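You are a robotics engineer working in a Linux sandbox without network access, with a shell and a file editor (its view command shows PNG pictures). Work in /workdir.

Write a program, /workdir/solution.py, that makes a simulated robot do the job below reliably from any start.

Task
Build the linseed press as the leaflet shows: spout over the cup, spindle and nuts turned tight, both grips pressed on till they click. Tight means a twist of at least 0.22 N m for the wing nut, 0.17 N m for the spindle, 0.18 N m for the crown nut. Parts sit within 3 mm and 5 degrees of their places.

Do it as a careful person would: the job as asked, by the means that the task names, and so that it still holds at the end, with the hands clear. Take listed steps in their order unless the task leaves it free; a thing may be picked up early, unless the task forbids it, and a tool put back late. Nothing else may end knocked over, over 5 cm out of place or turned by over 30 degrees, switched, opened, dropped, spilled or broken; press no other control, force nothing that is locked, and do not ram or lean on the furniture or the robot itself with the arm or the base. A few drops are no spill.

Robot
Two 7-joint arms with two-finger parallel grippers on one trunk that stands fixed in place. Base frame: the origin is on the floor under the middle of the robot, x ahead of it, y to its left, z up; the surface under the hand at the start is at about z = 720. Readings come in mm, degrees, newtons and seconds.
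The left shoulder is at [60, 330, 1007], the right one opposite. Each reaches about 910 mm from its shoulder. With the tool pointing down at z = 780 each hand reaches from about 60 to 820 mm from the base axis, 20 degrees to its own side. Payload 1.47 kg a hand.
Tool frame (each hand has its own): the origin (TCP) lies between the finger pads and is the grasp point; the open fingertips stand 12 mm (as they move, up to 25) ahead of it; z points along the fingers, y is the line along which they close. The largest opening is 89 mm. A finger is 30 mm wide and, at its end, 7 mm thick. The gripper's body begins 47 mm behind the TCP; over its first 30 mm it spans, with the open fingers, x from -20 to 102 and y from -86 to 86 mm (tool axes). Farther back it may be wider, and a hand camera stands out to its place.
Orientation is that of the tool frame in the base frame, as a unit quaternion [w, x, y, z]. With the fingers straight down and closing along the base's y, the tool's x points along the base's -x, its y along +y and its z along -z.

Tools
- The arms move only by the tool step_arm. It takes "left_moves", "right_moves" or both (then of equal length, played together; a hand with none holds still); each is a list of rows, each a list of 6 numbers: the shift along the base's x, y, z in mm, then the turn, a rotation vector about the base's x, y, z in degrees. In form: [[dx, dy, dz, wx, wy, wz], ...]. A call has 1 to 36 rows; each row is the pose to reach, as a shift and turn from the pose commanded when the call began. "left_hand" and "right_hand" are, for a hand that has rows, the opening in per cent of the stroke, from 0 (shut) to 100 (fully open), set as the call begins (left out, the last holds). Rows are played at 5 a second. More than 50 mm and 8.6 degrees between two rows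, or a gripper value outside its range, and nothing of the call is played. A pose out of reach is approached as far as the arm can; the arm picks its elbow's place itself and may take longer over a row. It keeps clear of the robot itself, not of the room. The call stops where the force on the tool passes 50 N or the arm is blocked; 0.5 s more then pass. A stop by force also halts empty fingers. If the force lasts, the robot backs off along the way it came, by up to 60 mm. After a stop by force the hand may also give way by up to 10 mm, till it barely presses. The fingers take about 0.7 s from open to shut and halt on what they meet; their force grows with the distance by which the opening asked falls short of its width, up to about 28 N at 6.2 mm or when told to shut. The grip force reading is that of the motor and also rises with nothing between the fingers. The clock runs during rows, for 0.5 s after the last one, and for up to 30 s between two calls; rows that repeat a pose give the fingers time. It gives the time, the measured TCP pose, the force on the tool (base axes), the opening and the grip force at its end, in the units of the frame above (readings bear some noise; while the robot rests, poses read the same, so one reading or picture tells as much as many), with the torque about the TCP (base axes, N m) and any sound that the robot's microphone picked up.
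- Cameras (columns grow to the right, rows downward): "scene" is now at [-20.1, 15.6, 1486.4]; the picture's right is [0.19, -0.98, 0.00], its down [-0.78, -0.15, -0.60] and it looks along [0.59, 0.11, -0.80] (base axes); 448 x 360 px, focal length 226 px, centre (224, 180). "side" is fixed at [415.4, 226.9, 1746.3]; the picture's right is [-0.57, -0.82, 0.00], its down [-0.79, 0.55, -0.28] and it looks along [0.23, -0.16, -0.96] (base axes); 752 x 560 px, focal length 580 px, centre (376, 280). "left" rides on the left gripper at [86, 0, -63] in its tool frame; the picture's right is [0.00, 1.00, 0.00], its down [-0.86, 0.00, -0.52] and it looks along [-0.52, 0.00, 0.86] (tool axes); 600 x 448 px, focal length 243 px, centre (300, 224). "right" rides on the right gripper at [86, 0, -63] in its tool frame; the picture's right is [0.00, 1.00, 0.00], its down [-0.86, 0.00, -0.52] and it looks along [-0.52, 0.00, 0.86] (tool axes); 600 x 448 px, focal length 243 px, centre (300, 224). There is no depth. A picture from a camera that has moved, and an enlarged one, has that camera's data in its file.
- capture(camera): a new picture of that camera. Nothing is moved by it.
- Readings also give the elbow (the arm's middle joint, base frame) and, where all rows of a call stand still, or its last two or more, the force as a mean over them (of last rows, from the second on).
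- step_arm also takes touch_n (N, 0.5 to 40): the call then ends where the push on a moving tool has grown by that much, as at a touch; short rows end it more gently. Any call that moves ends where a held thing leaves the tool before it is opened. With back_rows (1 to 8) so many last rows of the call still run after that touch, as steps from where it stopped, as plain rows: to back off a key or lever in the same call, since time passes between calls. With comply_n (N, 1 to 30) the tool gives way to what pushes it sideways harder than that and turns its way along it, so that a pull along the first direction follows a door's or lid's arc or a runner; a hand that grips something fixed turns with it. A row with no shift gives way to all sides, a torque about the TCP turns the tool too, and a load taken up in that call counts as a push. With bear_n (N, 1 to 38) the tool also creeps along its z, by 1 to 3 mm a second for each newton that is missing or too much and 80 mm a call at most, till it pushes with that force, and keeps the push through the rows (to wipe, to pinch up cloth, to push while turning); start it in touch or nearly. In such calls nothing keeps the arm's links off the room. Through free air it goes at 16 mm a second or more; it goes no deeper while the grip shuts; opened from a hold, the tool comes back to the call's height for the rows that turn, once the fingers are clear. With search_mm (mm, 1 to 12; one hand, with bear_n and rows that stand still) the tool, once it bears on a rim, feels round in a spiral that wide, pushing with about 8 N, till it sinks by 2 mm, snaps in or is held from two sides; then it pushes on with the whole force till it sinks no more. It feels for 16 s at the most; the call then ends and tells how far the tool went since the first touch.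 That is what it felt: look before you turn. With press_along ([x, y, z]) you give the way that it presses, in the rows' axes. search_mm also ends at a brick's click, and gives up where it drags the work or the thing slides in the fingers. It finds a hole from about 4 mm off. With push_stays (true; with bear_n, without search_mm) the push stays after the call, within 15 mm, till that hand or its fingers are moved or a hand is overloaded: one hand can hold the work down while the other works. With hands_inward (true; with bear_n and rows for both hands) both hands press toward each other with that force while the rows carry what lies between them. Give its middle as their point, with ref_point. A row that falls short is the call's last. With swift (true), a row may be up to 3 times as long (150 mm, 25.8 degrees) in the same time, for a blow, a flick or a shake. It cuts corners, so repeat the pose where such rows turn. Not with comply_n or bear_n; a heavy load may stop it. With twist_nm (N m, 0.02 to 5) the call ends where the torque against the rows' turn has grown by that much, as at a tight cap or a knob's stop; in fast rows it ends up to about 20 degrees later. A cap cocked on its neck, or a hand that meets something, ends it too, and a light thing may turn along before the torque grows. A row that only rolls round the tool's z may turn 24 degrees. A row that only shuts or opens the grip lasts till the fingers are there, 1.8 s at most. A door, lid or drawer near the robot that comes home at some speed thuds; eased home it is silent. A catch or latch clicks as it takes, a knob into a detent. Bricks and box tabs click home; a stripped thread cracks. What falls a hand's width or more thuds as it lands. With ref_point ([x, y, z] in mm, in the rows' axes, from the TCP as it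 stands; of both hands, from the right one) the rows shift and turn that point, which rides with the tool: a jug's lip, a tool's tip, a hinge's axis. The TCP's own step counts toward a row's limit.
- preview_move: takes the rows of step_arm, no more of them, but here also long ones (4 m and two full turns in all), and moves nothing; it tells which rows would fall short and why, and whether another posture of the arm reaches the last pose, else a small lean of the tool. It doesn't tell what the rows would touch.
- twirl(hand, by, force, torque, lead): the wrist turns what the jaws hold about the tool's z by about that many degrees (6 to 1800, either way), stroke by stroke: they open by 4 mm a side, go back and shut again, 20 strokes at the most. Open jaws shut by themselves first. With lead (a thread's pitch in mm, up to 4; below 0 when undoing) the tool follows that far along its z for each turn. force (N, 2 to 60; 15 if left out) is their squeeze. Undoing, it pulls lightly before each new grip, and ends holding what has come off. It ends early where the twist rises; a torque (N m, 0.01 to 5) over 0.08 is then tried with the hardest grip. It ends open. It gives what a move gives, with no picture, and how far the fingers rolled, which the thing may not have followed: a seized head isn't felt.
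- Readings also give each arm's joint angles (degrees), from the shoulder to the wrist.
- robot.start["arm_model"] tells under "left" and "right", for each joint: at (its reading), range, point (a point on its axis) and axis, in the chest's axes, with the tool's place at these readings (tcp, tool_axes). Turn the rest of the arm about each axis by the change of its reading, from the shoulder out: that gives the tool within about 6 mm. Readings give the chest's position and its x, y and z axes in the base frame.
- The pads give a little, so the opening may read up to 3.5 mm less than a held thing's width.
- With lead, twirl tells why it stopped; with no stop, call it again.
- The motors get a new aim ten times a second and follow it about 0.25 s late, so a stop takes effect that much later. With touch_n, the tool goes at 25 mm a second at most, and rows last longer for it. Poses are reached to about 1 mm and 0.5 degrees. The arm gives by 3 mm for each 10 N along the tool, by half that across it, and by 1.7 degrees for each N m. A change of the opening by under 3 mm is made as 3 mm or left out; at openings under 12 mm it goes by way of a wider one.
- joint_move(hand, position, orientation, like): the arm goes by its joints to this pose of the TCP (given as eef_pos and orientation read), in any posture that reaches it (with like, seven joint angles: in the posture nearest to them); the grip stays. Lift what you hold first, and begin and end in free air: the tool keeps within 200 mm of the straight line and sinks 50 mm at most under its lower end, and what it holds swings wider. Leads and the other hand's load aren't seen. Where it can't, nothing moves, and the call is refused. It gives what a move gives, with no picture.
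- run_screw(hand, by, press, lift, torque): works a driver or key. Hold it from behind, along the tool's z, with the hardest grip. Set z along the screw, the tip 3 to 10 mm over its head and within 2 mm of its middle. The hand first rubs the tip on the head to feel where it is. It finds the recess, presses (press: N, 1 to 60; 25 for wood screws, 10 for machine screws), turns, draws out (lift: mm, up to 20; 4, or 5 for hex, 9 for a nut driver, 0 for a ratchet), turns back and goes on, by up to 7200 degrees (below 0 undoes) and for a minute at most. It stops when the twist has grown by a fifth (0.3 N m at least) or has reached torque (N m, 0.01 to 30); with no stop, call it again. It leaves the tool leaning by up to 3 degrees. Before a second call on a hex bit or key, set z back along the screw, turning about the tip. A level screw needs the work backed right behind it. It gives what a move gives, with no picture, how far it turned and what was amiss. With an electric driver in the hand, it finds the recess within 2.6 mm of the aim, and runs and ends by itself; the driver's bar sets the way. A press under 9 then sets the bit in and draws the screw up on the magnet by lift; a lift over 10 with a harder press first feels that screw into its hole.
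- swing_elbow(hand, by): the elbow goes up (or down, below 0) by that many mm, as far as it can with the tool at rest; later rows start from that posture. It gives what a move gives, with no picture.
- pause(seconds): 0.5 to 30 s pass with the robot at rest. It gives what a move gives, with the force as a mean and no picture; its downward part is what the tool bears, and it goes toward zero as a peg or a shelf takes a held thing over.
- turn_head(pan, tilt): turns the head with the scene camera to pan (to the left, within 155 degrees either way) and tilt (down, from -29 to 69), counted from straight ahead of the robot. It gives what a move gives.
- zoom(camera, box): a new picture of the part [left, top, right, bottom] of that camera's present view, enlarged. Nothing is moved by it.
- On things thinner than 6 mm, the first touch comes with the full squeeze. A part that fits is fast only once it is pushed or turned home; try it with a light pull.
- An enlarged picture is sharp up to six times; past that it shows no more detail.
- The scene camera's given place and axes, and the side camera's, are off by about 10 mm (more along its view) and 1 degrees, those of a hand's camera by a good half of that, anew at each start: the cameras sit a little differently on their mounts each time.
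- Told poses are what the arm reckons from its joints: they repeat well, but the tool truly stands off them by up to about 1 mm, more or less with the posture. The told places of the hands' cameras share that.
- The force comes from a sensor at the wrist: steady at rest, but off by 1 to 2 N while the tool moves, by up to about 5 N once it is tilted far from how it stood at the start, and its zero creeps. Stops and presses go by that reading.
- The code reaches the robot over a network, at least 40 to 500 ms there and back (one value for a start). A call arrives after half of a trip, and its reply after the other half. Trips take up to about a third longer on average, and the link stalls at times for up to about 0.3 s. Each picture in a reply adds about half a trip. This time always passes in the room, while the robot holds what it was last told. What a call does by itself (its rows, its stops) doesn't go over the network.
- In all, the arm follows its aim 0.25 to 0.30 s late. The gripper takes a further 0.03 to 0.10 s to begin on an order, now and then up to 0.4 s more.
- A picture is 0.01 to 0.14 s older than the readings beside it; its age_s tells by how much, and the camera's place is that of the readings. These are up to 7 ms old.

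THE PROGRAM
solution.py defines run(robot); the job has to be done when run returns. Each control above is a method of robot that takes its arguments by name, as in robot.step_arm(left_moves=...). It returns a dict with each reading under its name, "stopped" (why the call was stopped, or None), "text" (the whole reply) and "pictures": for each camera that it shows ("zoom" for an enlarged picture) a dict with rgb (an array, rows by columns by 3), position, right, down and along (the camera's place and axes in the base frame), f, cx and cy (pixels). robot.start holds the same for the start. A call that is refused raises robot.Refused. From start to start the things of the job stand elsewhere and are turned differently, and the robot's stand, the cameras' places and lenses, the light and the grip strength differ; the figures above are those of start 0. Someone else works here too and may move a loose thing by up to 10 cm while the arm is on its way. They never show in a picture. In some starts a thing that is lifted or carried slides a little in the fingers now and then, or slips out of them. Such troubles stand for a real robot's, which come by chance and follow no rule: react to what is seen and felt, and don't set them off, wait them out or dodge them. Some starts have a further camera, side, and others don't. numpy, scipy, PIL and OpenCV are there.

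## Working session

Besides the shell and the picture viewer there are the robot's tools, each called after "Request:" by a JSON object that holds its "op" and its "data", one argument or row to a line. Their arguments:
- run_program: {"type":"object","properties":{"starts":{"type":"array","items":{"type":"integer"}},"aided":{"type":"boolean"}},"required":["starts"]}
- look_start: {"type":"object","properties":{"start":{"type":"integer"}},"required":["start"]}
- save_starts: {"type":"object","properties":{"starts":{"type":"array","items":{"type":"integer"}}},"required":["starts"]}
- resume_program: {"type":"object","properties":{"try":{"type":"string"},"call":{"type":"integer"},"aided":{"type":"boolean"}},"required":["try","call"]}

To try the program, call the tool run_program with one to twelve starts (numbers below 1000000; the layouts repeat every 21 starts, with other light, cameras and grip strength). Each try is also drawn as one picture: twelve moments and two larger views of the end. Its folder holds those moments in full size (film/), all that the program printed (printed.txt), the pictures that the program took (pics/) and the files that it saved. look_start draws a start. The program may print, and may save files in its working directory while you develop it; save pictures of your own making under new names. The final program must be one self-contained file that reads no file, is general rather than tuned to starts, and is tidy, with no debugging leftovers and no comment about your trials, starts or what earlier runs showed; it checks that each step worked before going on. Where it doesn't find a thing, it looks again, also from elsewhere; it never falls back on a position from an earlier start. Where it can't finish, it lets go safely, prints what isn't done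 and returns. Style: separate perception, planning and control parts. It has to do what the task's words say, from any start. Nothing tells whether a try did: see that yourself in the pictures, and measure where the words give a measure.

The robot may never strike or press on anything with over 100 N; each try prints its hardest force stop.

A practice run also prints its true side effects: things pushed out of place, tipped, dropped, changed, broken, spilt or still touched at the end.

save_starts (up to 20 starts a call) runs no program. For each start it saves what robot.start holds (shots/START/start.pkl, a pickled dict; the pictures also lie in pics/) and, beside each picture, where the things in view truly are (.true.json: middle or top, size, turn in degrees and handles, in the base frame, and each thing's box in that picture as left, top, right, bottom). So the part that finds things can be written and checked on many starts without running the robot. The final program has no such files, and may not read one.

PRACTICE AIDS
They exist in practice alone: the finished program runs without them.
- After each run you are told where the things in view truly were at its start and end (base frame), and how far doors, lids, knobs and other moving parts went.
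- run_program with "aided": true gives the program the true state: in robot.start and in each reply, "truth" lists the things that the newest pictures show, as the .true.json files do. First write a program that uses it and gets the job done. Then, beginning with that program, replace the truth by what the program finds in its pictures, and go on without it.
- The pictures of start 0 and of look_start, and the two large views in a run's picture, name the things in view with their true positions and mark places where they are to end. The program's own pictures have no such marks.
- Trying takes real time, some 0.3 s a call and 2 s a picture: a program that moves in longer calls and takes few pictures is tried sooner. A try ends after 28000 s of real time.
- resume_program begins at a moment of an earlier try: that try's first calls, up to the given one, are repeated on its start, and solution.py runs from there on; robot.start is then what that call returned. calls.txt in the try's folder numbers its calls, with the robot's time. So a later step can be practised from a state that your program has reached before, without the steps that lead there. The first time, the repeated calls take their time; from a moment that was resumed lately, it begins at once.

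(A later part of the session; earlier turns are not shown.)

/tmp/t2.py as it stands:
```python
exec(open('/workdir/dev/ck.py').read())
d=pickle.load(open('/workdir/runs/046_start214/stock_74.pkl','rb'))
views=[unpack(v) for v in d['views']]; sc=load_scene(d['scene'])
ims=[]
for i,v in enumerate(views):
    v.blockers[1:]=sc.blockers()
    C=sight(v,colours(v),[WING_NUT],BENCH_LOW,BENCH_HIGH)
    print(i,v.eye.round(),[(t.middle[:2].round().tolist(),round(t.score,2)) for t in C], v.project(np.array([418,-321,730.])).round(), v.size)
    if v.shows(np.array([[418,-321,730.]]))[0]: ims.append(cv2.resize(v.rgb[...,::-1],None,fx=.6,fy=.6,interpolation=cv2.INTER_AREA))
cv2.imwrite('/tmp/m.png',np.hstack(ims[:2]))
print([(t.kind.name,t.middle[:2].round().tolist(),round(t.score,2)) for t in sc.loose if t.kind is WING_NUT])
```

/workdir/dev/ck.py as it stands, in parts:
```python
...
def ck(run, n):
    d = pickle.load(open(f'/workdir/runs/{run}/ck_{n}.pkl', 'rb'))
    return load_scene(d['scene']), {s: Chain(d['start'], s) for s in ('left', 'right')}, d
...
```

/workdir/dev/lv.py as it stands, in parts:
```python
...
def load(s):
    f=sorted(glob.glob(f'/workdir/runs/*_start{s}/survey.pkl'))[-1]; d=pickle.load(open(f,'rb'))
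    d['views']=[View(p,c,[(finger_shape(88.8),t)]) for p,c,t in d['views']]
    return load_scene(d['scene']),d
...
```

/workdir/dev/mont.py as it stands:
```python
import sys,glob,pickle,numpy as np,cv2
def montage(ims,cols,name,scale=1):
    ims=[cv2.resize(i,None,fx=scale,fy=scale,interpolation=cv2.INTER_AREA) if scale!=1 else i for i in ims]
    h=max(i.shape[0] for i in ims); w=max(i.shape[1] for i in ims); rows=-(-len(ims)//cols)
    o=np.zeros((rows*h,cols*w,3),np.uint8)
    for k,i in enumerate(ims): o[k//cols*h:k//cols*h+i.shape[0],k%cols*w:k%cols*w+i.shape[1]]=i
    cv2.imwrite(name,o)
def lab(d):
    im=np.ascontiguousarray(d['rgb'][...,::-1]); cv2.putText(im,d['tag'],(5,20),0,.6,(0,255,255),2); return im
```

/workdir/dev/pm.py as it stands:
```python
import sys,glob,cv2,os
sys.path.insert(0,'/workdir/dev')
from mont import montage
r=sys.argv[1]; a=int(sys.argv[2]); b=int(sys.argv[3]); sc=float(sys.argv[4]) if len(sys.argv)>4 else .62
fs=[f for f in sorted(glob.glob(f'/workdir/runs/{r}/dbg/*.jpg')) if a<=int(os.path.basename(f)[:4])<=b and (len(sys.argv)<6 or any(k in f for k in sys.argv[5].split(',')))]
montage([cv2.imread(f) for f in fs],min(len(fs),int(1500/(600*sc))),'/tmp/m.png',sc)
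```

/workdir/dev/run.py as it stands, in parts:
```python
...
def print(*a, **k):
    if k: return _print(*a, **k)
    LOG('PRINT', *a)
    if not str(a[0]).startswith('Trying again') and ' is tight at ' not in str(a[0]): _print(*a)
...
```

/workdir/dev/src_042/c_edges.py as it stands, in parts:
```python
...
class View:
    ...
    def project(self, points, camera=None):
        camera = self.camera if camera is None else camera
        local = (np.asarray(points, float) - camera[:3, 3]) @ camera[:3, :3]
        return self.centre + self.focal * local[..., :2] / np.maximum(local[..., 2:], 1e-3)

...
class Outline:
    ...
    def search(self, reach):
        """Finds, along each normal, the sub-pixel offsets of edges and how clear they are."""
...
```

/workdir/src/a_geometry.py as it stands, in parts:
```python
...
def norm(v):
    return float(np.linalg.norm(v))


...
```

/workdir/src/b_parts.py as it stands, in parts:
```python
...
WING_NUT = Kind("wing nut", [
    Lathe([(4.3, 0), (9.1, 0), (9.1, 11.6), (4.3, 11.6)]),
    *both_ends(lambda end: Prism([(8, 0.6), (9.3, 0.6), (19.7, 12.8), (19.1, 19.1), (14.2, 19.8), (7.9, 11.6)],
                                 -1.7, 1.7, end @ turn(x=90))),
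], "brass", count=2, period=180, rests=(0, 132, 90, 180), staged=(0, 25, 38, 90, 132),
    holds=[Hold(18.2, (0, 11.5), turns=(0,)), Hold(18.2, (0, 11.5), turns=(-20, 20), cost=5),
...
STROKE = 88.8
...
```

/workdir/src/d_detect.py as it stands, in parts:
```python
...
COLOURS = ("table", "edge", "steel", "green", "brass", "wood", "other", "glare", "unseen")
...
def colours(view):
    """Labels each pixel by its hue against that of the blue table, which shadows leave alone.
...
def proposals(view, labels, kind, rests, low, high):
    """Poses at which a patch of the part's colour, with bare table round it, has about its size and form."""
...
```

View /tmp/m.png

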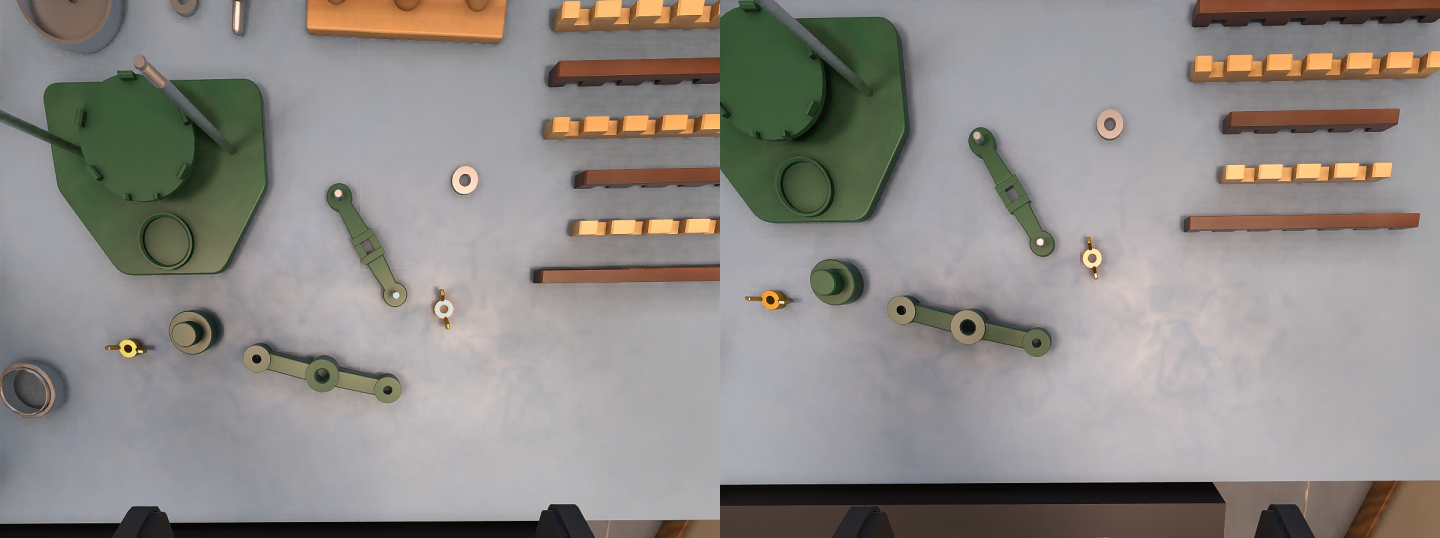

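```bash
cd /workdir; sed -n '1,/^def stencil/p' src/d_detect.py; cat >> /tmp/t2.py <<'E'
ims=[]
pal=np.array([(128,128,128),(0,0,0),(0,160,0),(0,200,255),(30,60,120),(255,255,255),(255,200,200),(0,0,255),(255,0,255),(255,0,0),(0,255,255),(90,0,90)],np.uint8)
print(COLOURS)
for v in (views[3],views[7]):
    L=colours(v); u,w=v.project(np.array([418,-321,730.])).astype(int)
    ims+=[v.rgb[w-150:w+200,u-170:u+180,::-1],pal[L[w-150:w+200,u-170:u+180]]]
    P=proposals(v,L,WING_NUT,(0,),np.array([250.,-620]),np.array([700.,0]))
    print([(round(m,2),p[0][:2,3].round().tolist()) for m,p in P[:14]], [(i,round(m,2)) for i,(m,p) in enumerate(P) if norm(p[0][:2,3]-(418,-321))<15])
cv2.imwrite('/tmp/m.png',np.hstack(ims))
E
python3 /tmp/t2.py | tail -3
```

```text
# =============================================================================
# Perception: finding parts on the table
# =============================================================================

COLOURS = ("table", "edge", "steel", "green", "brass", "wood", "other", "glare", "unseen")
LIKENESS = {("steel", "glare"): 1, ("steel", "edge"): 0.7, ("brass", "glare"): 0.9, ("brass", "steel"): 0.25,
            ("brass", "wood"): 0.4, ("green", "steel"): 0.2, ("wood", "brass"): 0.4}
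KIT_RADIUS = 430.0  # mm round the base within which its parts are expected
PLAN_CELL = 2.0  # mm, the grain of the views from straight above in which parts are sought


def likeness(kind):
    """For each label, how well it goes with a part of that kind."""
    return np.array([LIKENESS.get((kind.colour, name), kind.colour == name) for name in COLOURS], np.float32)


def silhouette(view, shape, pose, grow=1.5):
    """The pixels that a shape covers, grown by some mm."""
    mask = np.zeros(view.size[::-1], np.uint8)
    points = apply(pose, shape.surface)
    points = points[view.shows(points, margin=0)]
    if len(points):
        columns, rows = np.round(view.project(points)).astype(int).T
        mask[rows, columns] = 1
        size = 2 * int(min(np.ceil(grow / view.pixel_size(points.mean(0))), 25)) + 1
        mask = cv2.dilate(mask, disc(size))
    return mask > 0


def stitched(tiles):
    """One picture from rows of equally enlarged pictures that adjoin, with their exposure evened out."""
    def gain(a, b):
        return np.median((a + 1.0) / (b + 1.0), axis=0)

    def joined(pieces, axis):
        for k in range(1, len(pieces)):
            pieces[k] = pieces[k] * gain(pieces[k - 1].take(-1, axis), pieces[k].take(0, axis)).astype(np.float32)
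        return np.concatenate(pieces, axis)

    rgb = joined([joined([tile["rgb"].astype(np.float32) for tile in row], 1) for row in tiles], 0)
    return dict(tiles[0][0], rgb=np.clip(rgb, 0, 255).astype(np.uint8))


def table_hue(red, blue):
    """The table's hue among these: it is the bluest thing that fills much of a picture."""
    blueness = blue - red
    table = np.abs(blueness - np.percentile(blueness, 82)) < 0.06
    for _ in range(3):
        hue = np.median(red[table]), np.median(blue[table])
        table |= np.hypot(red - hue[0], blue - hue[1]) < 0.06
    return hue


def colours(view):
    """Labels each pixel by its hue against that of the blue table, which shadows leave alone.

    A sharp edge in the table's hue is that of a shadow, or of steel that mirrors the table.
    """
    smooth = cv2.GaussianBlur(view.rgb.astype(np.float32), (0, 0), 1.3) + 4
    red, blue = np.log(smooth[..., 0] / smooth[..., 1]), np.log(smooth[..., 2] / smooth[..., 1])
    lit = smooth[..., 1] >= np.percentile(smooth[..., 1], 15)
    table = table_hue(red[lit][::7], blue[lit][::7])
    red, blue = red - table[0], blue - table[1]
    slope = np.hypot(*np.gradient(np.log(smooth.mean(2) + 20)))
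    tests = {
        "other": red > 0.85,
        "green": (red + blue < -0.14) & (red < 0.11),
        "brass": (blue < -0.34) & (blue < -0.12 - 1.45 * red),
        "wood": red > 0.31,
        "glare": (red - blue > 0.13) & (smooth[..., 0] > 235),
        "steel": red - blue > 0.13,
        "edge": slope > 0.025 + 3 * np.median(slope),
    }
    labels = np.select(list(tests.values()), [COLOURS.index(name) for name in tests], 0).astype(np.uint8)
    for shape, pose in view.blockers:
        labels[silhouette(view, shape, pose)] = COLOURS.index("unseen")
    return labels


def from_above(view, labels, z, low, high, cell=PLAN_CELL):
    """The labels as they would lie on a level plane, indexed by x and y from the low corner."""
    lens = np.array([[view.focal, 0, view.centre[0]], [0, view.focal, view.centre[1]], [0, 0, 1]])
    plane = np.column_stack([cell * Y, cell * X, np.array([low[0], low[1], z]) - view.eye])
    mapping = lens @ view.camera[:3, :3].T @ plane
    rows, columns = (np.subtract(high, low) / cell).astype(int)
    return cv2.warpPerspective(labels, mapping, (columns, rows), flags=cv2.WARP_INVERSE_MAP | cv2.INTER_NEAREST,
                               borderValue=COLOURS.index("unseen"))


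@functools.cache
def stencil(kind, rest, angle):
('table', 'edge', 'steel', 'green', 'brass', 'wood', 'other', 'glare', 'unseen')
[(0.32, [490.0, -568.0]), (0.28, [662.0, -532.0]), (0.24, [490.0, -460.0]), (0.2, [490.0, -538.0]), (0.18, [662.0, -418.0]), (0.18, [490.0, -502.0])] []
[(0.29, [490.0, -454.0]), (0.27, [492.0, -580.0]), (0.24, [492.0, -558.0]), (0.22, [490.0, -522.0]), (0.22, [492.0, -488.0])] []
```

View /tmp/m.png

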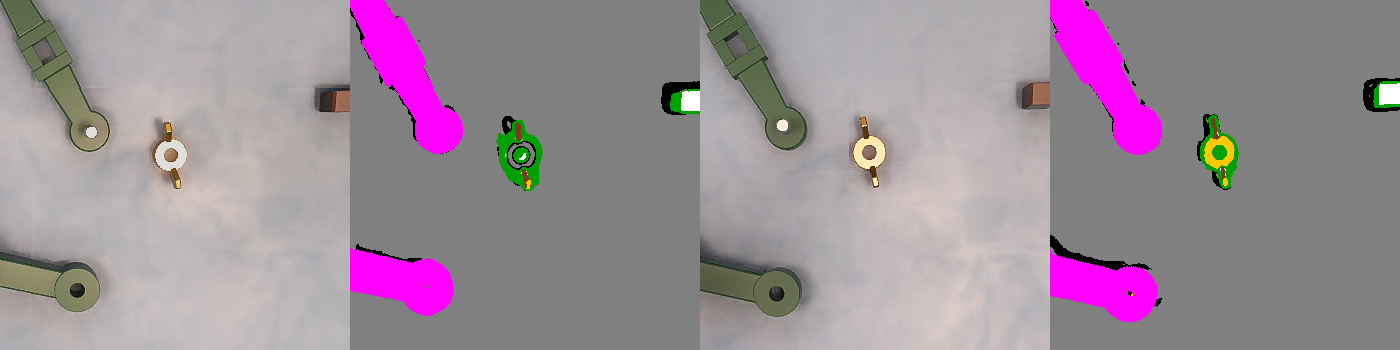

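```bash
cd /workdir; N=40 W=190 ./lg 046_start211 150 256 'TROUBLE|STEP|PLAN.*\(|heard|HINTS|identify|check|LOWER|look_in_hand|line_up'; python3 dev/pm.py 046_start211 160 232 0.6 check,identify0,look_in_hand
```

```text
[152] FIT look_in_hand puck 0.59 n=314 at [563. 40.7 816.] d [0. -3.5 -1.6] w [-4.9 0.3 -0.1]
[153] FIT line_up ring 0.75 n=1016 at [562.6 46.4 777.4] d [-0.4 1.4 2.2] w [0. 0. 0.]
[156] LOWER True -3.3 (short 0.0)
[159] FIT check puck 0.48 n=295 at [563. 47.1 791.3] d [0.9 0.8 4.] w [1.7 0.3 0.]
[168] FIT identify puck spot [562.09 45.94 787.2] 0.67 n=566 mid [563.24 47.39 804.46] lean 15
[168] TROUBLE the puck does not sit in its place
[177] FIT identify puck spot [563.04 44.97 787.2] 0.68 n=581 mid [563.26 47.29 805.08] lean 15
[177] PLAN puck 0.5s (left 8.8 lean 5 10 tcp [-8.0 0.0 36.0] w 41.6 from [563.0 50.0 794.0] to [563.0 45.0 787.0] 0 57.6 53.6)
[196] FIT look_in_hand puck 0.62 n=404 at [565.8 41.3 812.] d [1.1 -1.2 -5.5] w [-9.9 -9.6 0.]
[196] TROUBLE the puck has slid in the fingers
[202] FIT look_in_hand puck 0.57 n=444 at [562.6 45. 817.3] d [-0. 0.3 -0.2] w [0.1 0.1 0.]
[203] FIT line_up ring 0.77 n=1140 at [562.9 44.5 777.9] d [-0.2 -0.4 2.7] w [0. 0. 0.]
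[206] LOWER True -2.6 (short 0.0)
[209] FIT check puck 0.45 n=461 at [564.3 38.3 792.7] d [1.5 -5.8 5.5] w [-4.1 -1.5 -0.]
[218] FIT identify puck spot [562.46 45. 787.2] 0.58 n=572 mid [563.78 40.13 805.89] lean 15
[218] TROUBLE the puck does not sit in its place
[227] FIT identify puck spot [563.17 44.89 787.2] 0.61 n=573 mid [563.62 40.19 805.86] lean 16
[227] PLAN puck 0.7s (right 9.1 lean 6 10 tcp [-8.0 0.0 36.0] w 41.6 from [565.0 37.0 794.0] to [563.0 45.0 787.0] 0 57.6 53.6)
[231] TROUBLE the puck has moved
[233] PLAN puck 0.7s (right 10.0 lean 10 10 tcp [-3.0 0.0 36.0] w 41.6 from [564.0 36.0 795.0] to [563.0 45.0 787.0] 0 57.6 53.6)
[246] FIT look_in_hand puck 0.64 n=478 at [562.9 43.4 815.4] d [-0.7 -1.4 -2.3] w [-2.1 0.2 -0.2]
[247] FIT line_up ring 0.78 n=1053 at [564.2 44.9 778.3] d [0.9 0. 3.1] w [0. 0. 0.]
[250] LOWER True -3.1 (short 0.0)
[253] FIT check puck 0.63 n=445 at [563.3 43.5 786.7] d [-0.1 -1.5 -0.5] w [-0.5 0.5 0.]
[253] =========== STEP 5 ring cpu 55 wall 525
[253] PLAN ring 0.1s (left 2.3 lean 0 0 tcp [0.0 0.0 26.0] w 58.4 from [536.0 226.0 720.0] to [563.0 45.0 793.0] 0 74.4 70.4)
[253] PLAN ring 0.1s (left 2.3 lean 0 0 tcp [0.0 0.0 26.0] w 58.4 from [468.0 320.0 720.0] to [563.0 45.0 793.0] 0 74.4 70.4)
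```

View /tmp/m.png

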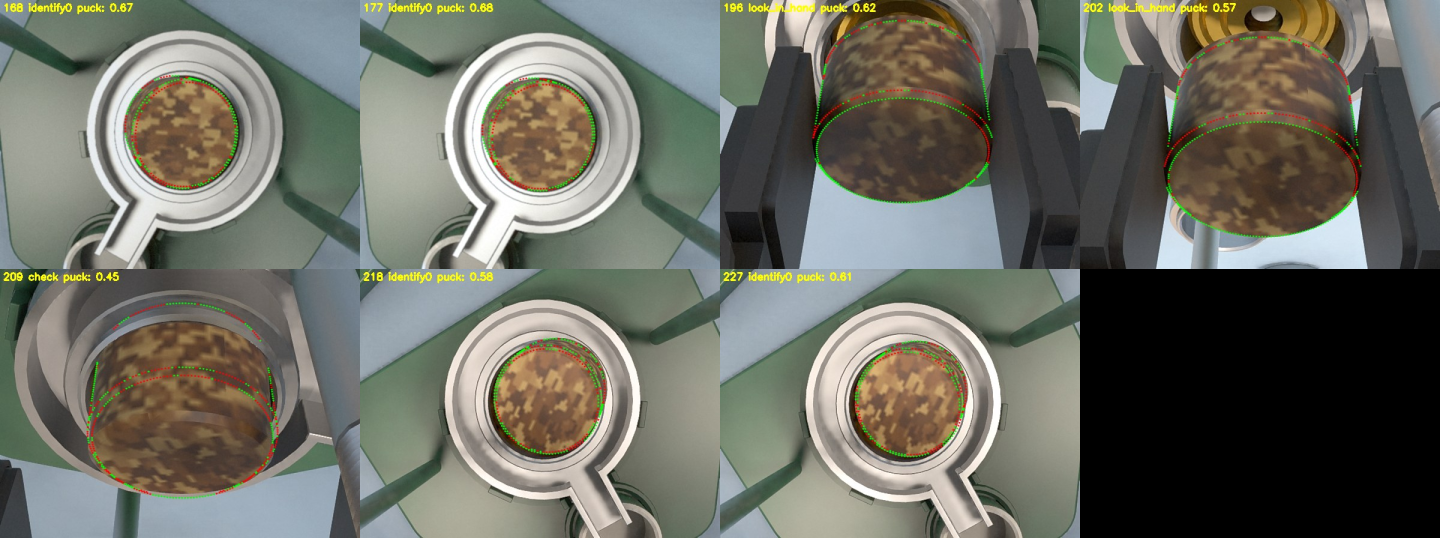

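```bash
cd /workdir; N=26 W=190 ./lg 046_start211 135 159 ; grep -n "^PUCK" -A4 src/b_parts.py; grep -n "^RING" -A5 src/b_parts.py; sed -n '/def pinch/,/def /p' src/h_arms.py
```

```text
[135] 184.6 J l {position: [337.7 480.0 1083.5]} -> [336.9 480.5 1083.2] F [-0.7 0.0 -0.5] w 70.4 [-36 -45 0 140 12 71 -38] 
[136] 188.5 J r {position: [754.5 -55.8 848.1]} -> [754.2 -56.4 848.0] F [0.1 -0.4 0.3] w 48.8 [24 50 -1 69 -11 43 -150] 
[137] 190.7 s r 4x[23.25 9.18 -30.] -> [777.6 -46.7 818.3] F [-0.2 -0.3 0.2] w 48.8 
[138] 192.0 s r 1x[0. 0. 0.] {hand: 100.0} -> [777.9 -46.7 818.3] F [-0.1 -0.3 0.1] w 88.7 gf 0.1 
[139] FIT look_at puck 0.69 n=412 at [772.9 -47.7 720.8] d [-0.9 -1. 0.8] w [0. 0. 0.]
[140] 193.3 s r 2x[-0.93 -1.01 -15.] {hand: 64.9} -> [776.8 -48.1 803.4] F [0.0 -0.5 0.3] w 58.0 gf 0.1 
[141] 195.9 s r 10x[-0. -0. -40.] {touch_n: 5} -> [777.2 -47.5 763.4] F [0.0 -0.2 0.4] w 58.0 
[142] 197.3 s r 3x[0. 0. 0.] {hand: 51.7} -> [777.2 -47.5 763.4] F [-0.2 -0.5 0.4] w 46.1 gf 0.0 
[143] 198.6 s r 3x[0. 0. 0.] {hand: 48.2} -> [777.2 -47.5 763.4] F [-0.2 -0.2 0.5] w 42.8 gf 0.0 
[144] 200.5 s r 3x[0. 0. 0.] {hand: 44.7} -> [777.0 -47.5 763.7] F [-0.1 -0.2 0.2] w 40.5 gf 1.1 [23 65 0 56 -12 41 -149] STOP the held thing left the tool; 
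[145] 202.3 s r 6x[0. 0. 55.] -> [776.8 -47.7 818.9] F [0.0 -0.3 -0.1] w 40.5 
[146] 203.8 s r 2x[0. 0. 55.] -> [777.2 -47.3 874.1] F [-0.1 -0.3 -0.3] w 40.5 
[147] 205.0 J r {position: [673.1 40.8 873.7]} -> [673.1 40.5 873.5] F [-0.1 -0.3 0.3] w 40.5 [34 42 0 77 -16 45 -136] 
[148] 206.1 s r 2x[0. 0. 47.2] -> [673.5 40.7 920.4] F [-0.3 -0.4 -0.5] w 40.5 
[149] 208.7 J r {position: [563.1 40.8 920.9]} -> [563.0 41.0 920.8] F [-0.3 -0.3 0.0] w 40.5 [42 48 0 53 -15 92 -47] 
[150] FIT look_at_press base 0.78 n=448 at [561.8 46. 720.3] d [0.1 0.5 -0.2] w [0. 0. -0.2]
[151] 210.6 s r 5x[0.01 0.12 -60. 0. -0. -0.06] -> [563.2 41.1 861.2] F [-0.3 -0.2 0.1] w 40.5 
[152] FIT look_in_hand puck 0.59 n=314 at [563. 40.7 816.] d [0. -3.5 -1.6] w [-4.9 0.3 -0.1]
[153] FIT line_up ring 0.75 n=1016 at [562.6 46.4 777.4] d [-0.4 1.4 2.2] w [0. 0. 0.]
[154] 212.8 s r 5x[-1.15 1.68 -11.38 4.88 -0.31 -0.] -> [562.1 42.7 850.3] F [-0.2 -0.3 0.1] w 40.5 
[155] 215.3 s r 9x[0. -0. -13.] {touch_n: 4} -> [562.5 42.5 836.9] F [-0.5 -0.8 0.7] w 40.5 
[156] 216.7 s r 4x[0. -0. -6.] {touch_n: 4} -> [562.8 42.8 831.2] F [0.0 -0.2 1.5] w 40.5 
[156] LOWER True -3.3 (short 0.0)
[157] 217.8 s r 1x[0. 0. 0.] {hand: 60.4} -> [562.3 42.5 830.8] F [-0.2 -0.3 0.4] w 54.1 gf 0.1 
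[158] 219.2 s r 4x[-0.14 0. 40.] -> [562.3 42.6 870.8] F [-0.5 -0.1 0.3] w 54.1 
[159] FIT check puck 0.48 n=295 at [563. 47.1 791.3] d [0.9 0.8 4.] w [1.7 0.3 0.]
106:PUCK = Kind("puck", [
107-    Lathe([(0, 0), (19.7, 0, 0), (20.8, 1.2), (20.8, 22.8), (19.7, 24), (0, 24)]),
108-], "wood", holds=[Hold(41.6, (2, 22))], rests=(0, 90), two_ended=True, soft=True)
109-
110-PISTON = Kind("piston", [
101:RING = Kind("ring", [
102-    Lathe([(22.2, 4.7), (25.6, 4.7, 0), (25.6, 0), (29.2, 0), (29.2, 17.1), (28.5, 17.9), (25.2, 17.9), (25.2, 20.8),
103-           (24.2, 21.8), (23.2, 21.8), (22.2, 20.8)]),
104-], "steel", count=3, holds=[Hold(58.4, (0.5, 17))], rests=(0, 180, 90))
105-
106-PUCK = Kind("puck", [
    def pinch(self, width):
        """Takes something soft of that width with a few newtons, closing in small steps. Tells whether it is felt."""
        for squeeze in (1.9, 2.9, 3.9):
            for gap in (6.2, 3.1, 0):
                self.play(np.zeros((3, 6)), width - squeeze + gap)
            if self.reading("gripper_force") > 0.9:
                return self.width - width < 2
        return False

    def swing(self, goal, angles, splits=2):
```

```bash
cd /workdir; for f in runs/03[68]_*/log.txt runs/04[06]_*/log.txt; do echo -n "${f:5:12} "; grep "look_in_hand puck\|check puck" $f | sed 's/.*FIT //; s/ at \[[^]]*\]//; s/look_in_hand puck/H/; s/check puck/C/; s/n=[0-9]* //' | tr -s ' ' | tr '\n' '|' | cut -c1-150; done | head -50; python3 dev/pm.py 046_start211 139 159 0.8
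```

```text
036_start13/ H 0.67 d [-1.1 -0.6 -0.2] w [-0.1 0.5 -0. ]|C 0.62 d [2.2 0.9 2.5] w [ 1.4 -0.7 0. ]|
036_start14/ H 0.70 d [-0.7 0.8 0. ] w [ 0.5 0.7 -0. ]|C 0.71 d [ 0.9 -0.9 2.7] w [-0.2 -0.2 0. ]|
036_start15/ H 0.70 d [ 0.4 0. -0.4] w [ 0.1 -1. -0. ]|C 0.66 d [-0.9 1. 2.8] w [ 0.7 -3.8 -0. ]|
036_start16/ H 0.63 d [-0.6 -0.5 0.3] w [-0.4 -0.8 0. ]|C 0.69 d [1.7 0.8 2.7] w [-0.2 -0. 0. ]|
036_start17/ H 0.69 d [-1. 0.7 -0.2] w [ 0.4 0.6 -0. ]|C 0.70 d [ 0.9 -0.3 2.6] w [ 0.2 -0.2 0. ]|
036_start18/ H 0.67 d [-0.8 0.6 -0.6] w [0.7 0.7 0. ]|C 0.67 d [ 0.8 -0.7 2.2] w [ 0. -0.1 -0. ]|
036_start23/ H 0.62 d [-0.6 -0. -0.3] w [ 0.6 -0.7 0.2]|C 0.53 d [ 0.6 -0.5 2.1] w [ 1.1 -0.4 -0. ]|
036_start27/ H 0.72 d [-0.5 -0.7 -0.3] w [-0.6 0.4 0. ]|C 0.68 d [0.6 0.9 2.2] w [ 1.2 -0.4 -0. ]|
036_start29/ H 0.64 d [-1.1 0.3 -0.9] w [ 0.1 0.7 -0. ]|C 0.63 d [ 2.1 -0.7 2.5] w [-0.9 -1.4 0. ]|
036_start30/ H 0.73 d [1.5 0.4 0. ] w [1.1 0.4 2.1]|C 0.68 d [-2.5 1.8 2. ] w [0.1 0.2 0. ]|
036_start32/ H 0.67 d [-1.4 1. -0.6] w [3. 3.9 0. ]|C 0.68 d [ 2. -1.5 2.4] w [-0.2 -0.4 0. ]|
036_start33/ H 0.65 d [-1.6 -0.8 -0.8] w [-3.1 3.9 0. ]|C 0.62 d [ 0.1 -0.2 1.4] w [-3.5 3.3 0. ]|
038_start21/ H 0.63 d [-0.2 0.1 -0. ] w [-0.1 -0.8 -0. ]|C 0.57 d [ 1. -0.5 2. ] w [ 0.2 -1.5 -0. ]|
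038_start22/ H 0.65 d [-1. 0. -1.1] w [-0.8 10.7 -0.5]|H 0.66 d [-0.1 -0.3 -0.8] w [ 1.3 -1.6 -0.5]|H 0.69 d [-0.6 -0.6 -0.4] w [-0.6 0.6 -0. ]|C 0.65 d [1.3 0.8 1
038_start24/ H 0.61 d [-0.8 0. -0.5] w [-0. -0.6 0. ]|C 0.54 d [ 1.3 -0. 2.7] w [ 0. -1.4 -0. ]|
038_start25/ H 0.70 d [-0.7 1.1 -0.3] w [0.5 0.3 0. ]|C 0.71 d [ 1.4 -2.2 2.2] w [-0.1 -0.1 -0. ]|
038_start26/ H 0.66 d [-0.7 -0.6 0.5] w [-0.1 -0.6 -0. ]|C 0.70 d [1.9 1.2 2.6] w [ 0. -0. -0.]|
038_start28/ H 0.67 d [ 0.2 0.6 -1. ] w [4. 2.9 0.5]|C 0.62 d [ 1.5 -0.8 4. ] w [ 0. 3.3 -0. ]|
038_start31/ H 0.69 d [-0.9 1. -0.3] w [0.5 0.5 0. ]|C 0.68 d [ 0.6 -0.3 1.9] w [3. 2.2 0. ]|
038_start34/ H 0.59 d [-2.4 -1.3 -1.3] w [-2.6 4.3 0. ]|C 0.63 d [1.9 0.5 1.3] w [ 0.9 -0.1 -0. ]|
038_start35/ H 0.59 d [-1. 0.8 -0.3] w [3.2 3.1 0. ]|C 0.70 d [ 2. -1.5 2.6] w [-0.6 -0.4 -0. ]|
038_start40/ H 0.65 d [-2.1 -0.9 -1. ] w [-1.9 2.2 0.1]|C 0.60 d [2.9 1.5 2.1] w [-1.1 -0.3 -0. ]|
038_start48/ H 0.72 d [-0.8 -1.4 0.6] w [-0.5 0.5 -0. ]|C 0.70 d [1.4 1.8 2.8] w [ 0. -0.2 0. ]|
038_start51/ H 0.69 d [-0.7 0.7 -0.6] w [0.7 0.7 0. ]|C 0.72 d [ 1.3 -1. 1.5] w [-0.2 -0.2 0. ]|
040_start53/ H 0.72 d [-0.8 -0.4 -0.4] w [ 0.2 -0. 0. ]|C 0.64 d [1.6 1.3 2.6] w [ 0.3 -0.3 0. ]|
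040_start54/ H 0.66 d [-1.2 -0.7 -1.1] w [-3.3 5.2 -0. ]|C 0.62 d [1.3 0.6 5.3] w [-1.6 1.8 -0. ]|
040_start57/ H 0.67 d [-0.3 -0.9 -0.6] w [-3.4 1.9 -0. ]|C 0.61 d [0.8 1.9 2.6] w [ 0.7 -0.3 0. ]|
040_start58/ H 0.60 d [-0.8 -0.9 -0.7] w [0.5 0.1 0. ]|C 0.68 d [1.3 1.4 1.1] w [ 0.1 -0.1 -0. ]|
040_start59/ H 0.63 d [-1. 0.8 0. ] w [0.2 2.2 0. ]|C 0.67 d [ 2.3 -1.5 2.8] w [-0.1 -0.2 0. ]|
040_start60/ H 0.68 d [-0.6 0.7 -0. ] w [0.5 0.7 0. ]|C 0.67 d [ 1.7 -1.2 2.5] w [-0.2 -0.3 0. ]|
040_start61/ H 0.68 d [-0.4 -0.3 0.1] w [-4.2 1.2 -0.2]|C 0.63 d [1.3 0.3 2.3] w [ 0.7 -1. -0. ]|
040_start63/ H 0.63 d [-0.3 -0. -0.3] w [ 0. -0.9 0. ]|C 0.55 d [ 1.7 -0.3 2. ] w [-0.2 -1.6 0. ]|
040_start65/ H 0.66 d [ 0.4 -0.1 0.6] w [1.3 4. 0.6]|C 0.58 d [0.2 0.3 3.5] w [ 0.7 -0.8 0. ]|
040_start69/ H 0.64 d [-0.6 -0.5 0.2] w [ 0.3 -0.5 0. ]|C 0.72 d [ 1.9 -2. 2.3] w [-0.1 0.1 -0. ]|
040_start70/ H 0.66 d [-0.3 0.5 -0.7] w [4.1 2.5 0. ]|C 0.67 d [ 0.9 -0.5 2.6] w [3.1 3. 0. ]|
040_start71/ H 0.70 d [-0.8 0.8 -0.6] w [4.5 2.6 0.1]|C 0.69 d [ 1.2 -2. 2.4] w [-0.6 -0.4 0. ]|
046_start210 H 0.61 d [-0.2 0. -0.2] w [-0.3 -1.1 -0.1]|C 0.57 d [ 1. -0.5 2.6] w [0. 0.4 0. ]|
046_start211 H 0.59 d [ 0. -3.5 -1.6] w [-4.9 0.3 -0.1]|C 0.48 d [0.9 0.8 4. ] w [1.7 0.3 0. ]|H 0.62 d [ 1.1 -1.2 -5.5] w [-9.9 -9.6 0. ]|H 0.57 d [-0. 0.3 -0.2] 
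046_start213 H 0.67 d [-0.3 -0.5 -0.5] w [-0.8 0.3 -0. ]|C 0.67 d [0.6 0.8 2.1] w [ 0.1 -0.1 -0. ]|
046_start214 H 0.68 d [-0.5 0.8 -0. ] w [0.7 0.6 0. ]|C 0.72 d [0.4 0.2 1.2] w [ 0.5 0.3 -0. ]|
046_start215 H 0.60 d [-0.6 -0.5 0.6] w [-3.1 3.1 -0. ]|C 0.65 d [0.8 1.3 2.6] w [-2.3 2.3 0. ]|
046_start219 H 0.71 d [-0.5 0.5 -0.4] w [ 0.7 0.8 -0. ]|C 0.68 d [ 0.8 -1. 2.1] w [ 0. -0.1 -0. ]|
046_start220 H 0.65 d [-1.3 1.2 -0.6] w [ 0.6 0.6 -0. ]|C 0.57 d [ 1.7 -1.7 2.2] w [ 0.6 -1.7 0. ]|
046_start223 H 0.70 d [-0.8 0.8 -0.1] w [ 0.5 0.5 -0. ]|C 0.72 d [-0.5 -2.8 2.5] w [-0.1 0.1 0. ]|
046_start224 H 0.67 d [-0.8 0.8 -1.6] w [3.3 3.4 0. ]|C 0.68 d [ 2. -1.9 1.5] w [-0.6 -0.6 -0. ]|
046_start226 H 0.61 d [-0.7 -0.5 0.3] w [-0.4 -0.9 -0. ]|C 0.67 d [1.6 1.5 2.6] w [ 0.2 -0.1 0. ]|
046_start227 H 0.63 d [-0.8 0.5 -0.2] w [ 0.3 -0.8 -0. ]|C 0.65 d [ 1.6 -0.7 2.6] w [ 0. -0.2 -0. ]|
046_start230 H 0.63 d [-0.6 -0.4 -0.2] w [-0.4 0.7 -0. ]|C 0.59 d [1.5 0.7 2.4] w [ 0.3 -0.1 0. ]|
```

View /tmp/m.png

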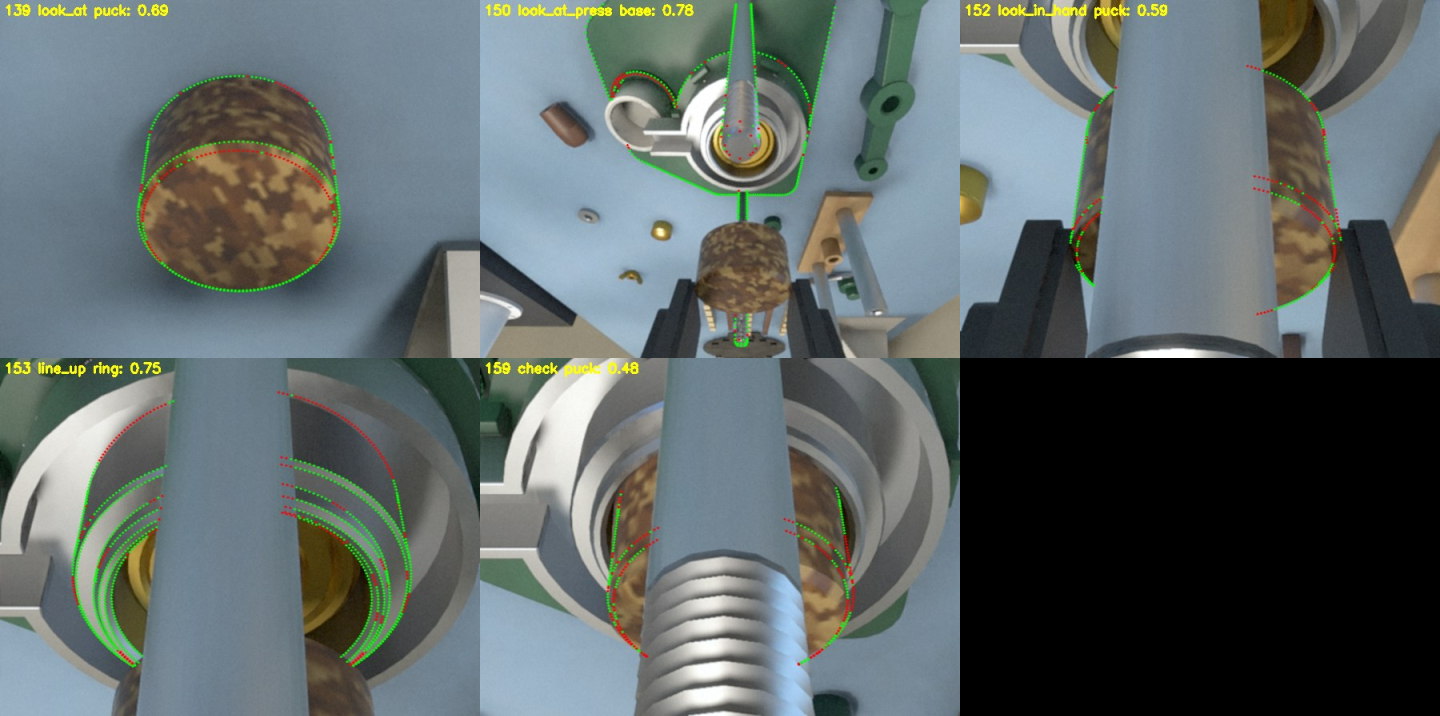

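```bash
cd /workdir; cat dev/pics.py | head -30; sed -n '/^class Lathe/,/^class Pri/p' src/a_geometry.py | head -60; sed -n '/^class Terrain/,/^def /p' src/f_planning.py src/e_eyes.py | head -70
```

```text
exec(open('/workdir/dev/ck.py').read())
def survey_views(run, n=46):
    d = pickle.load(open(f'/workdir/runs/{run}/stock_{n}.pkl', 'rb'))
    w = f'/workdir/runs/{run}/whole_{n}.pkl'
    return [unpack(v) for v in d['views']], [unpack(v) for v in pickle.load(open(w, 'rb'))] if os.path.exists(w) else None, d
PAL = np.array([(120,60,0),(230,160,90),(200,200,200),(0,160,0),(0,220,255),(40,90,170),(255,0,255),(255,255,255),(0,0,0)], np.uint8)
def show(views, f='/tmp/m.png', w=370):
    rows = [np.hstack([cv2.resize(im, (w, int(w*.746)), interpolation=cv2.INTER_AREA) for im in ims]) for vs in views for ims in ([v.rgb[..., ::-1] for v in vs], [PAL[colours(v)] for v in vs])]
    cv2.imwrite(f, np.vstack(rows))
class Lathe(Solid):
    """A profile of (radius, z) corners turned about z. A third entry marks a corner as smooth."""

    def __init__(self, profile, place=None, drawn=True):
        self.sharp = [corner[:2] for corner in profile if len(corner) == 2 and corner[0] > 0]
        outline = np.array([corner[:2] for corner in profile], float)
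        self.sides = [(a, b) for a, b in zip(outline[:-1], outline[1:]) if b[1] > a[1] and a[0] + b[0] > 0]
        radius = outline[:, 0].max()
        low, high = (-radius, -radius, outline[:, 1].min()), (radius, radius, outline[:, 1].max())
        outline = outline.copy()
        outline[outline[:, 0] == 0, 0] = -1
        super().__init__(outline, low, high, place, drawn)

    def inside(self, p):
        return self.covers(np.hypot(p[..., 0], p[..., 1]), p[..., 2])

    def surface(self, step):
        rings = []
        for radius, z in self.rim(step):
            angles = np.linspace(0, 2 * np.pi, int(2 * np.pi * max(radius, 0) / step) + 1, endpoint=False)
            rings.append(np.column_stack([radius * np.cos(angles), radius * np.sin(angles), 0 * angles + z]))
        return apply(self.place, np.vstack(rings))

    def local_edges(self, eye, step):
        pieces = []
        for radius, z in self.sharp:
            angles = np.linspace(0, 2 * np.pi, max(8, int(2 * np.pi * radius / step)), endpoint=False)
            c, s = np.cos(angles), np.sin(angles)
            pieces.append((np.column_stack([radius * c, radius * s, 0 * c + z]), np.column_stack([-s, c, 0 * c])))
        for (r0, z0), (r1, z1) in self.sides:
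            cosine = (r0 + (r1 - r0) / (z1 - z0) * (eye[2] - z0)) / max(np.hypot(eye[0], eye[1]), 1e-6)
            if abs(cosine) < 1 and np.hypot(r1 - r0, z1 - z0) > step / 2:
                for sign in (1, -1):
                    radial = heading(bearing(eye) + sign * arccos(cosine))
                    pieces.append(self.line(r0 * radial + z0 * Z, r1 * radial + z1 * Z, step))
        return pieces


class Prism(Solid):
class Terrain:
    """How high things stand over each spot of the table."""

    def __init__(self, unknown, clouds):
        ratio = round(COARSE / FINE)
        self.fine = np.repeat(np.repeat(unknown, ratio, 0), ratio, 1)
        for points in clouds:
            np.maximum.at(self.fine, self.cells(points, FINE), points[:, 2].astype(np.float32))
        self.coarse = self.fine.reshape(len(unknown), ratio, -1, ratio).max(axis=(1, 3))
        self.padded = {}

    @staticmethod
    def cells(points, cell):
        last = np.round((MAP_HIGH - MAP_LOW) / cell).astype(int) - 1
        return tuple(np.clip(((points[..., k] - MAP_LOW[k]) / cell).astype(int), 0, last[k]) for k in (0, 1))

    def room(self, points, margin):
        """How far each point could sink before a ball of that radius round it meets something."""
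        cell, heights = (FINE, self.fine) if margin < 9 else (COARSE, self.coarse)
        if margin not in self.padded:
            self.padded[margin] = np.max([cv2.dilate(heights, disc(2 * round(margin * across / cell) + 1)) + margin * up
                                          for across, up in ((1, 0.5), (0.8, 0.85), (0.45, 1))], axis=0)
        return points[..., 2] - self.padded[margin][self.cells(points, cell)]

    def clear(self, poses, points, margin):
        """For each pose, whether all these points of its frame keep the margin."""
        poses = np.asarray(poses, np.float32)
        answers = [self.room(points @ some[:, :3, :3].transpose(0, 2, 1) + some[:, None, :3, 3], margin).min(1) > 0
                   for some in np.split(poses, range(400, len(poses), 400))]
        return np.concatenate(answers)
```

```bash
cd /workdir; cat > dev/logged.py <<'E'
exec(open('/workdir/dev/ck.py').read())
from PIL import Image
def nums(s): return np.array([float(x) for x in re.findall(r'-?\d+\.?\d*', s)])
def logged(run, pattern):
    """yields (call, view, tool, at, d, w, scene) for FIT lines"""
    side, width = 'left', STROKE
    cks = sorted(int(re.findall(r'ck_(\d+)', f)[0]) for f in glob.glob(f'/workdir/runs/{run}/ck_*.pkl'))
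    pics = {}
    zooms = sorted(glob.glob(f'/workdir/runs/{run}/pics/*_zoom.json'), key=lambda f: int(os.path.basename(f).split('_')[0]))
    calls = [int(l.split()[0]) for l in open(f'/workdir/runs/{run}/calls.txt') if l.strip().endswith('zoom')]
    pics = dict(zip(calls, zooms))
    for l in open(f'/workdir/runs/{run}/log.txt'):
        m = re.match(r'\[\d+\] [\d.]+ \w+ ([lr]) .* w ([\d.]+)', l)
        if m: side, width = {'l': 'left', 'r': 'right'}[m[1]], float(m[2])
        if 'FIT' in l and re.search(pattern, l):
            n = int(re.findall(r'\d+', l)[0]); at, d, w = [nums(x) for x in re.findall(r'\[([^\]]*)\]', l)[1:4]]
            sc, ch, dd = ck(run, max(c for c in cks if c <= n))
            f = pics.get(n) or pics[n - 1]
            j = json.load(open(f)); rgb = np.array(Image.open(f[:-4] + 'png').convert('RGB'))
            yield n, j, rgb, side, width, at, d, w, sc, dd
E
cat > /tmp/t3.py <<'E'
exec(open('/workdir/dev/logged.py').read())
for x in logged('046_start211','look_in_hand puck'): print(x[:2], x[3:8]); break
E
python3 /tmp/t3.py; head -3 runs/046_start211/calls.txt; sed -n 150,153p runs/046_start211/calls.txt; ls runs/046_start211/pics | sort -n | sed -n '1,4p;130,140p' | tr '\n' ' '; sed -n '/^class View/,/def project/p' src/c_edges.py
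```

```text
(152, {'position': [564.0, 143.4, 890.7], 'right': [1.0, 0.0029, -0.0034], 'down': [0.0045, -0.6255, 0.7802], 'along': [0.0001, -0.7802, -0.6255], 'f': 877.6, 'cx': 310.8, 'cy': 126.5, 'age_s': 0.033}) ('right', 40.5, array([563. ,  40.7, 816. ]), array([ 0. , -3.5, -1.6]), array([-4.9,  0.3, -0.1]))
1 0.9 s step_arm
2 2.1 s step_arm
3 6.2 s joint_move
150 208.8 s zoom
151 210.6 s step_arm
152 210.6 s zoom
153 211.0 s zoom
000_left.json 000_left.png 000_right.json 000_right.png 205_zoom.png 211_zoom.json 211_zoom.png 224_zoom.json 224_zoom.png 226_zoom.json 226_zoom.png 231_zoom.json 231_zoom.png 233_zoom.json 233_zoom.png class View:
    """A picture with the place of its camera and the things known to stand in the way."""

    def __init__(self, picture, camera, blockers=()):
        self.rgb = picture["rgb"]
        self.camera = camera
        self.focal = float(picture["f"])
        self.centre = np.array([picture["cx"], picture["cy"]], float) - 0.5
        self.size = np.array(self.rgb.shape[1::-1])
        self.blockers = list(blockers)
        self.tone = cv2.GaussianBlur(np.sqrt(self.rgb.astype(np.float32) + 6), (0, 0), 0.8)
        slope = np.linalg.norm(self.tone[::3, 2::3] - self.tone[::3, :-2:3], axis=2) / 2
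        self.noise = max(float(np.quantile(slope, 0.35)), 0.012)
        self.oriented = {}

    def around(self, points, margin):
        """The piece of this view that shows the points, with a margin in pixels."""
        pixels = self.project(points)
        low = np.clip(pixels.min(0) - margin, 0, self.size - 16).astype(int)
        high = np.clip(pixels.max(0) + margin, low + 16, self.size).astype(int)
        piece = copy.copy(self)
        piece.rgb, piece.tone = (np.array(image[low[1]:high[1], low[0]:high[0]]) for image in (self.rgb, self.tone))
        piece.centre, piece.size, piece.oriented = self.centre - low, high - low, {}
        return piece

    @property
    def eye(self):
        return self.camera[:3, 3]

    def project(self, points, camera=None):
```

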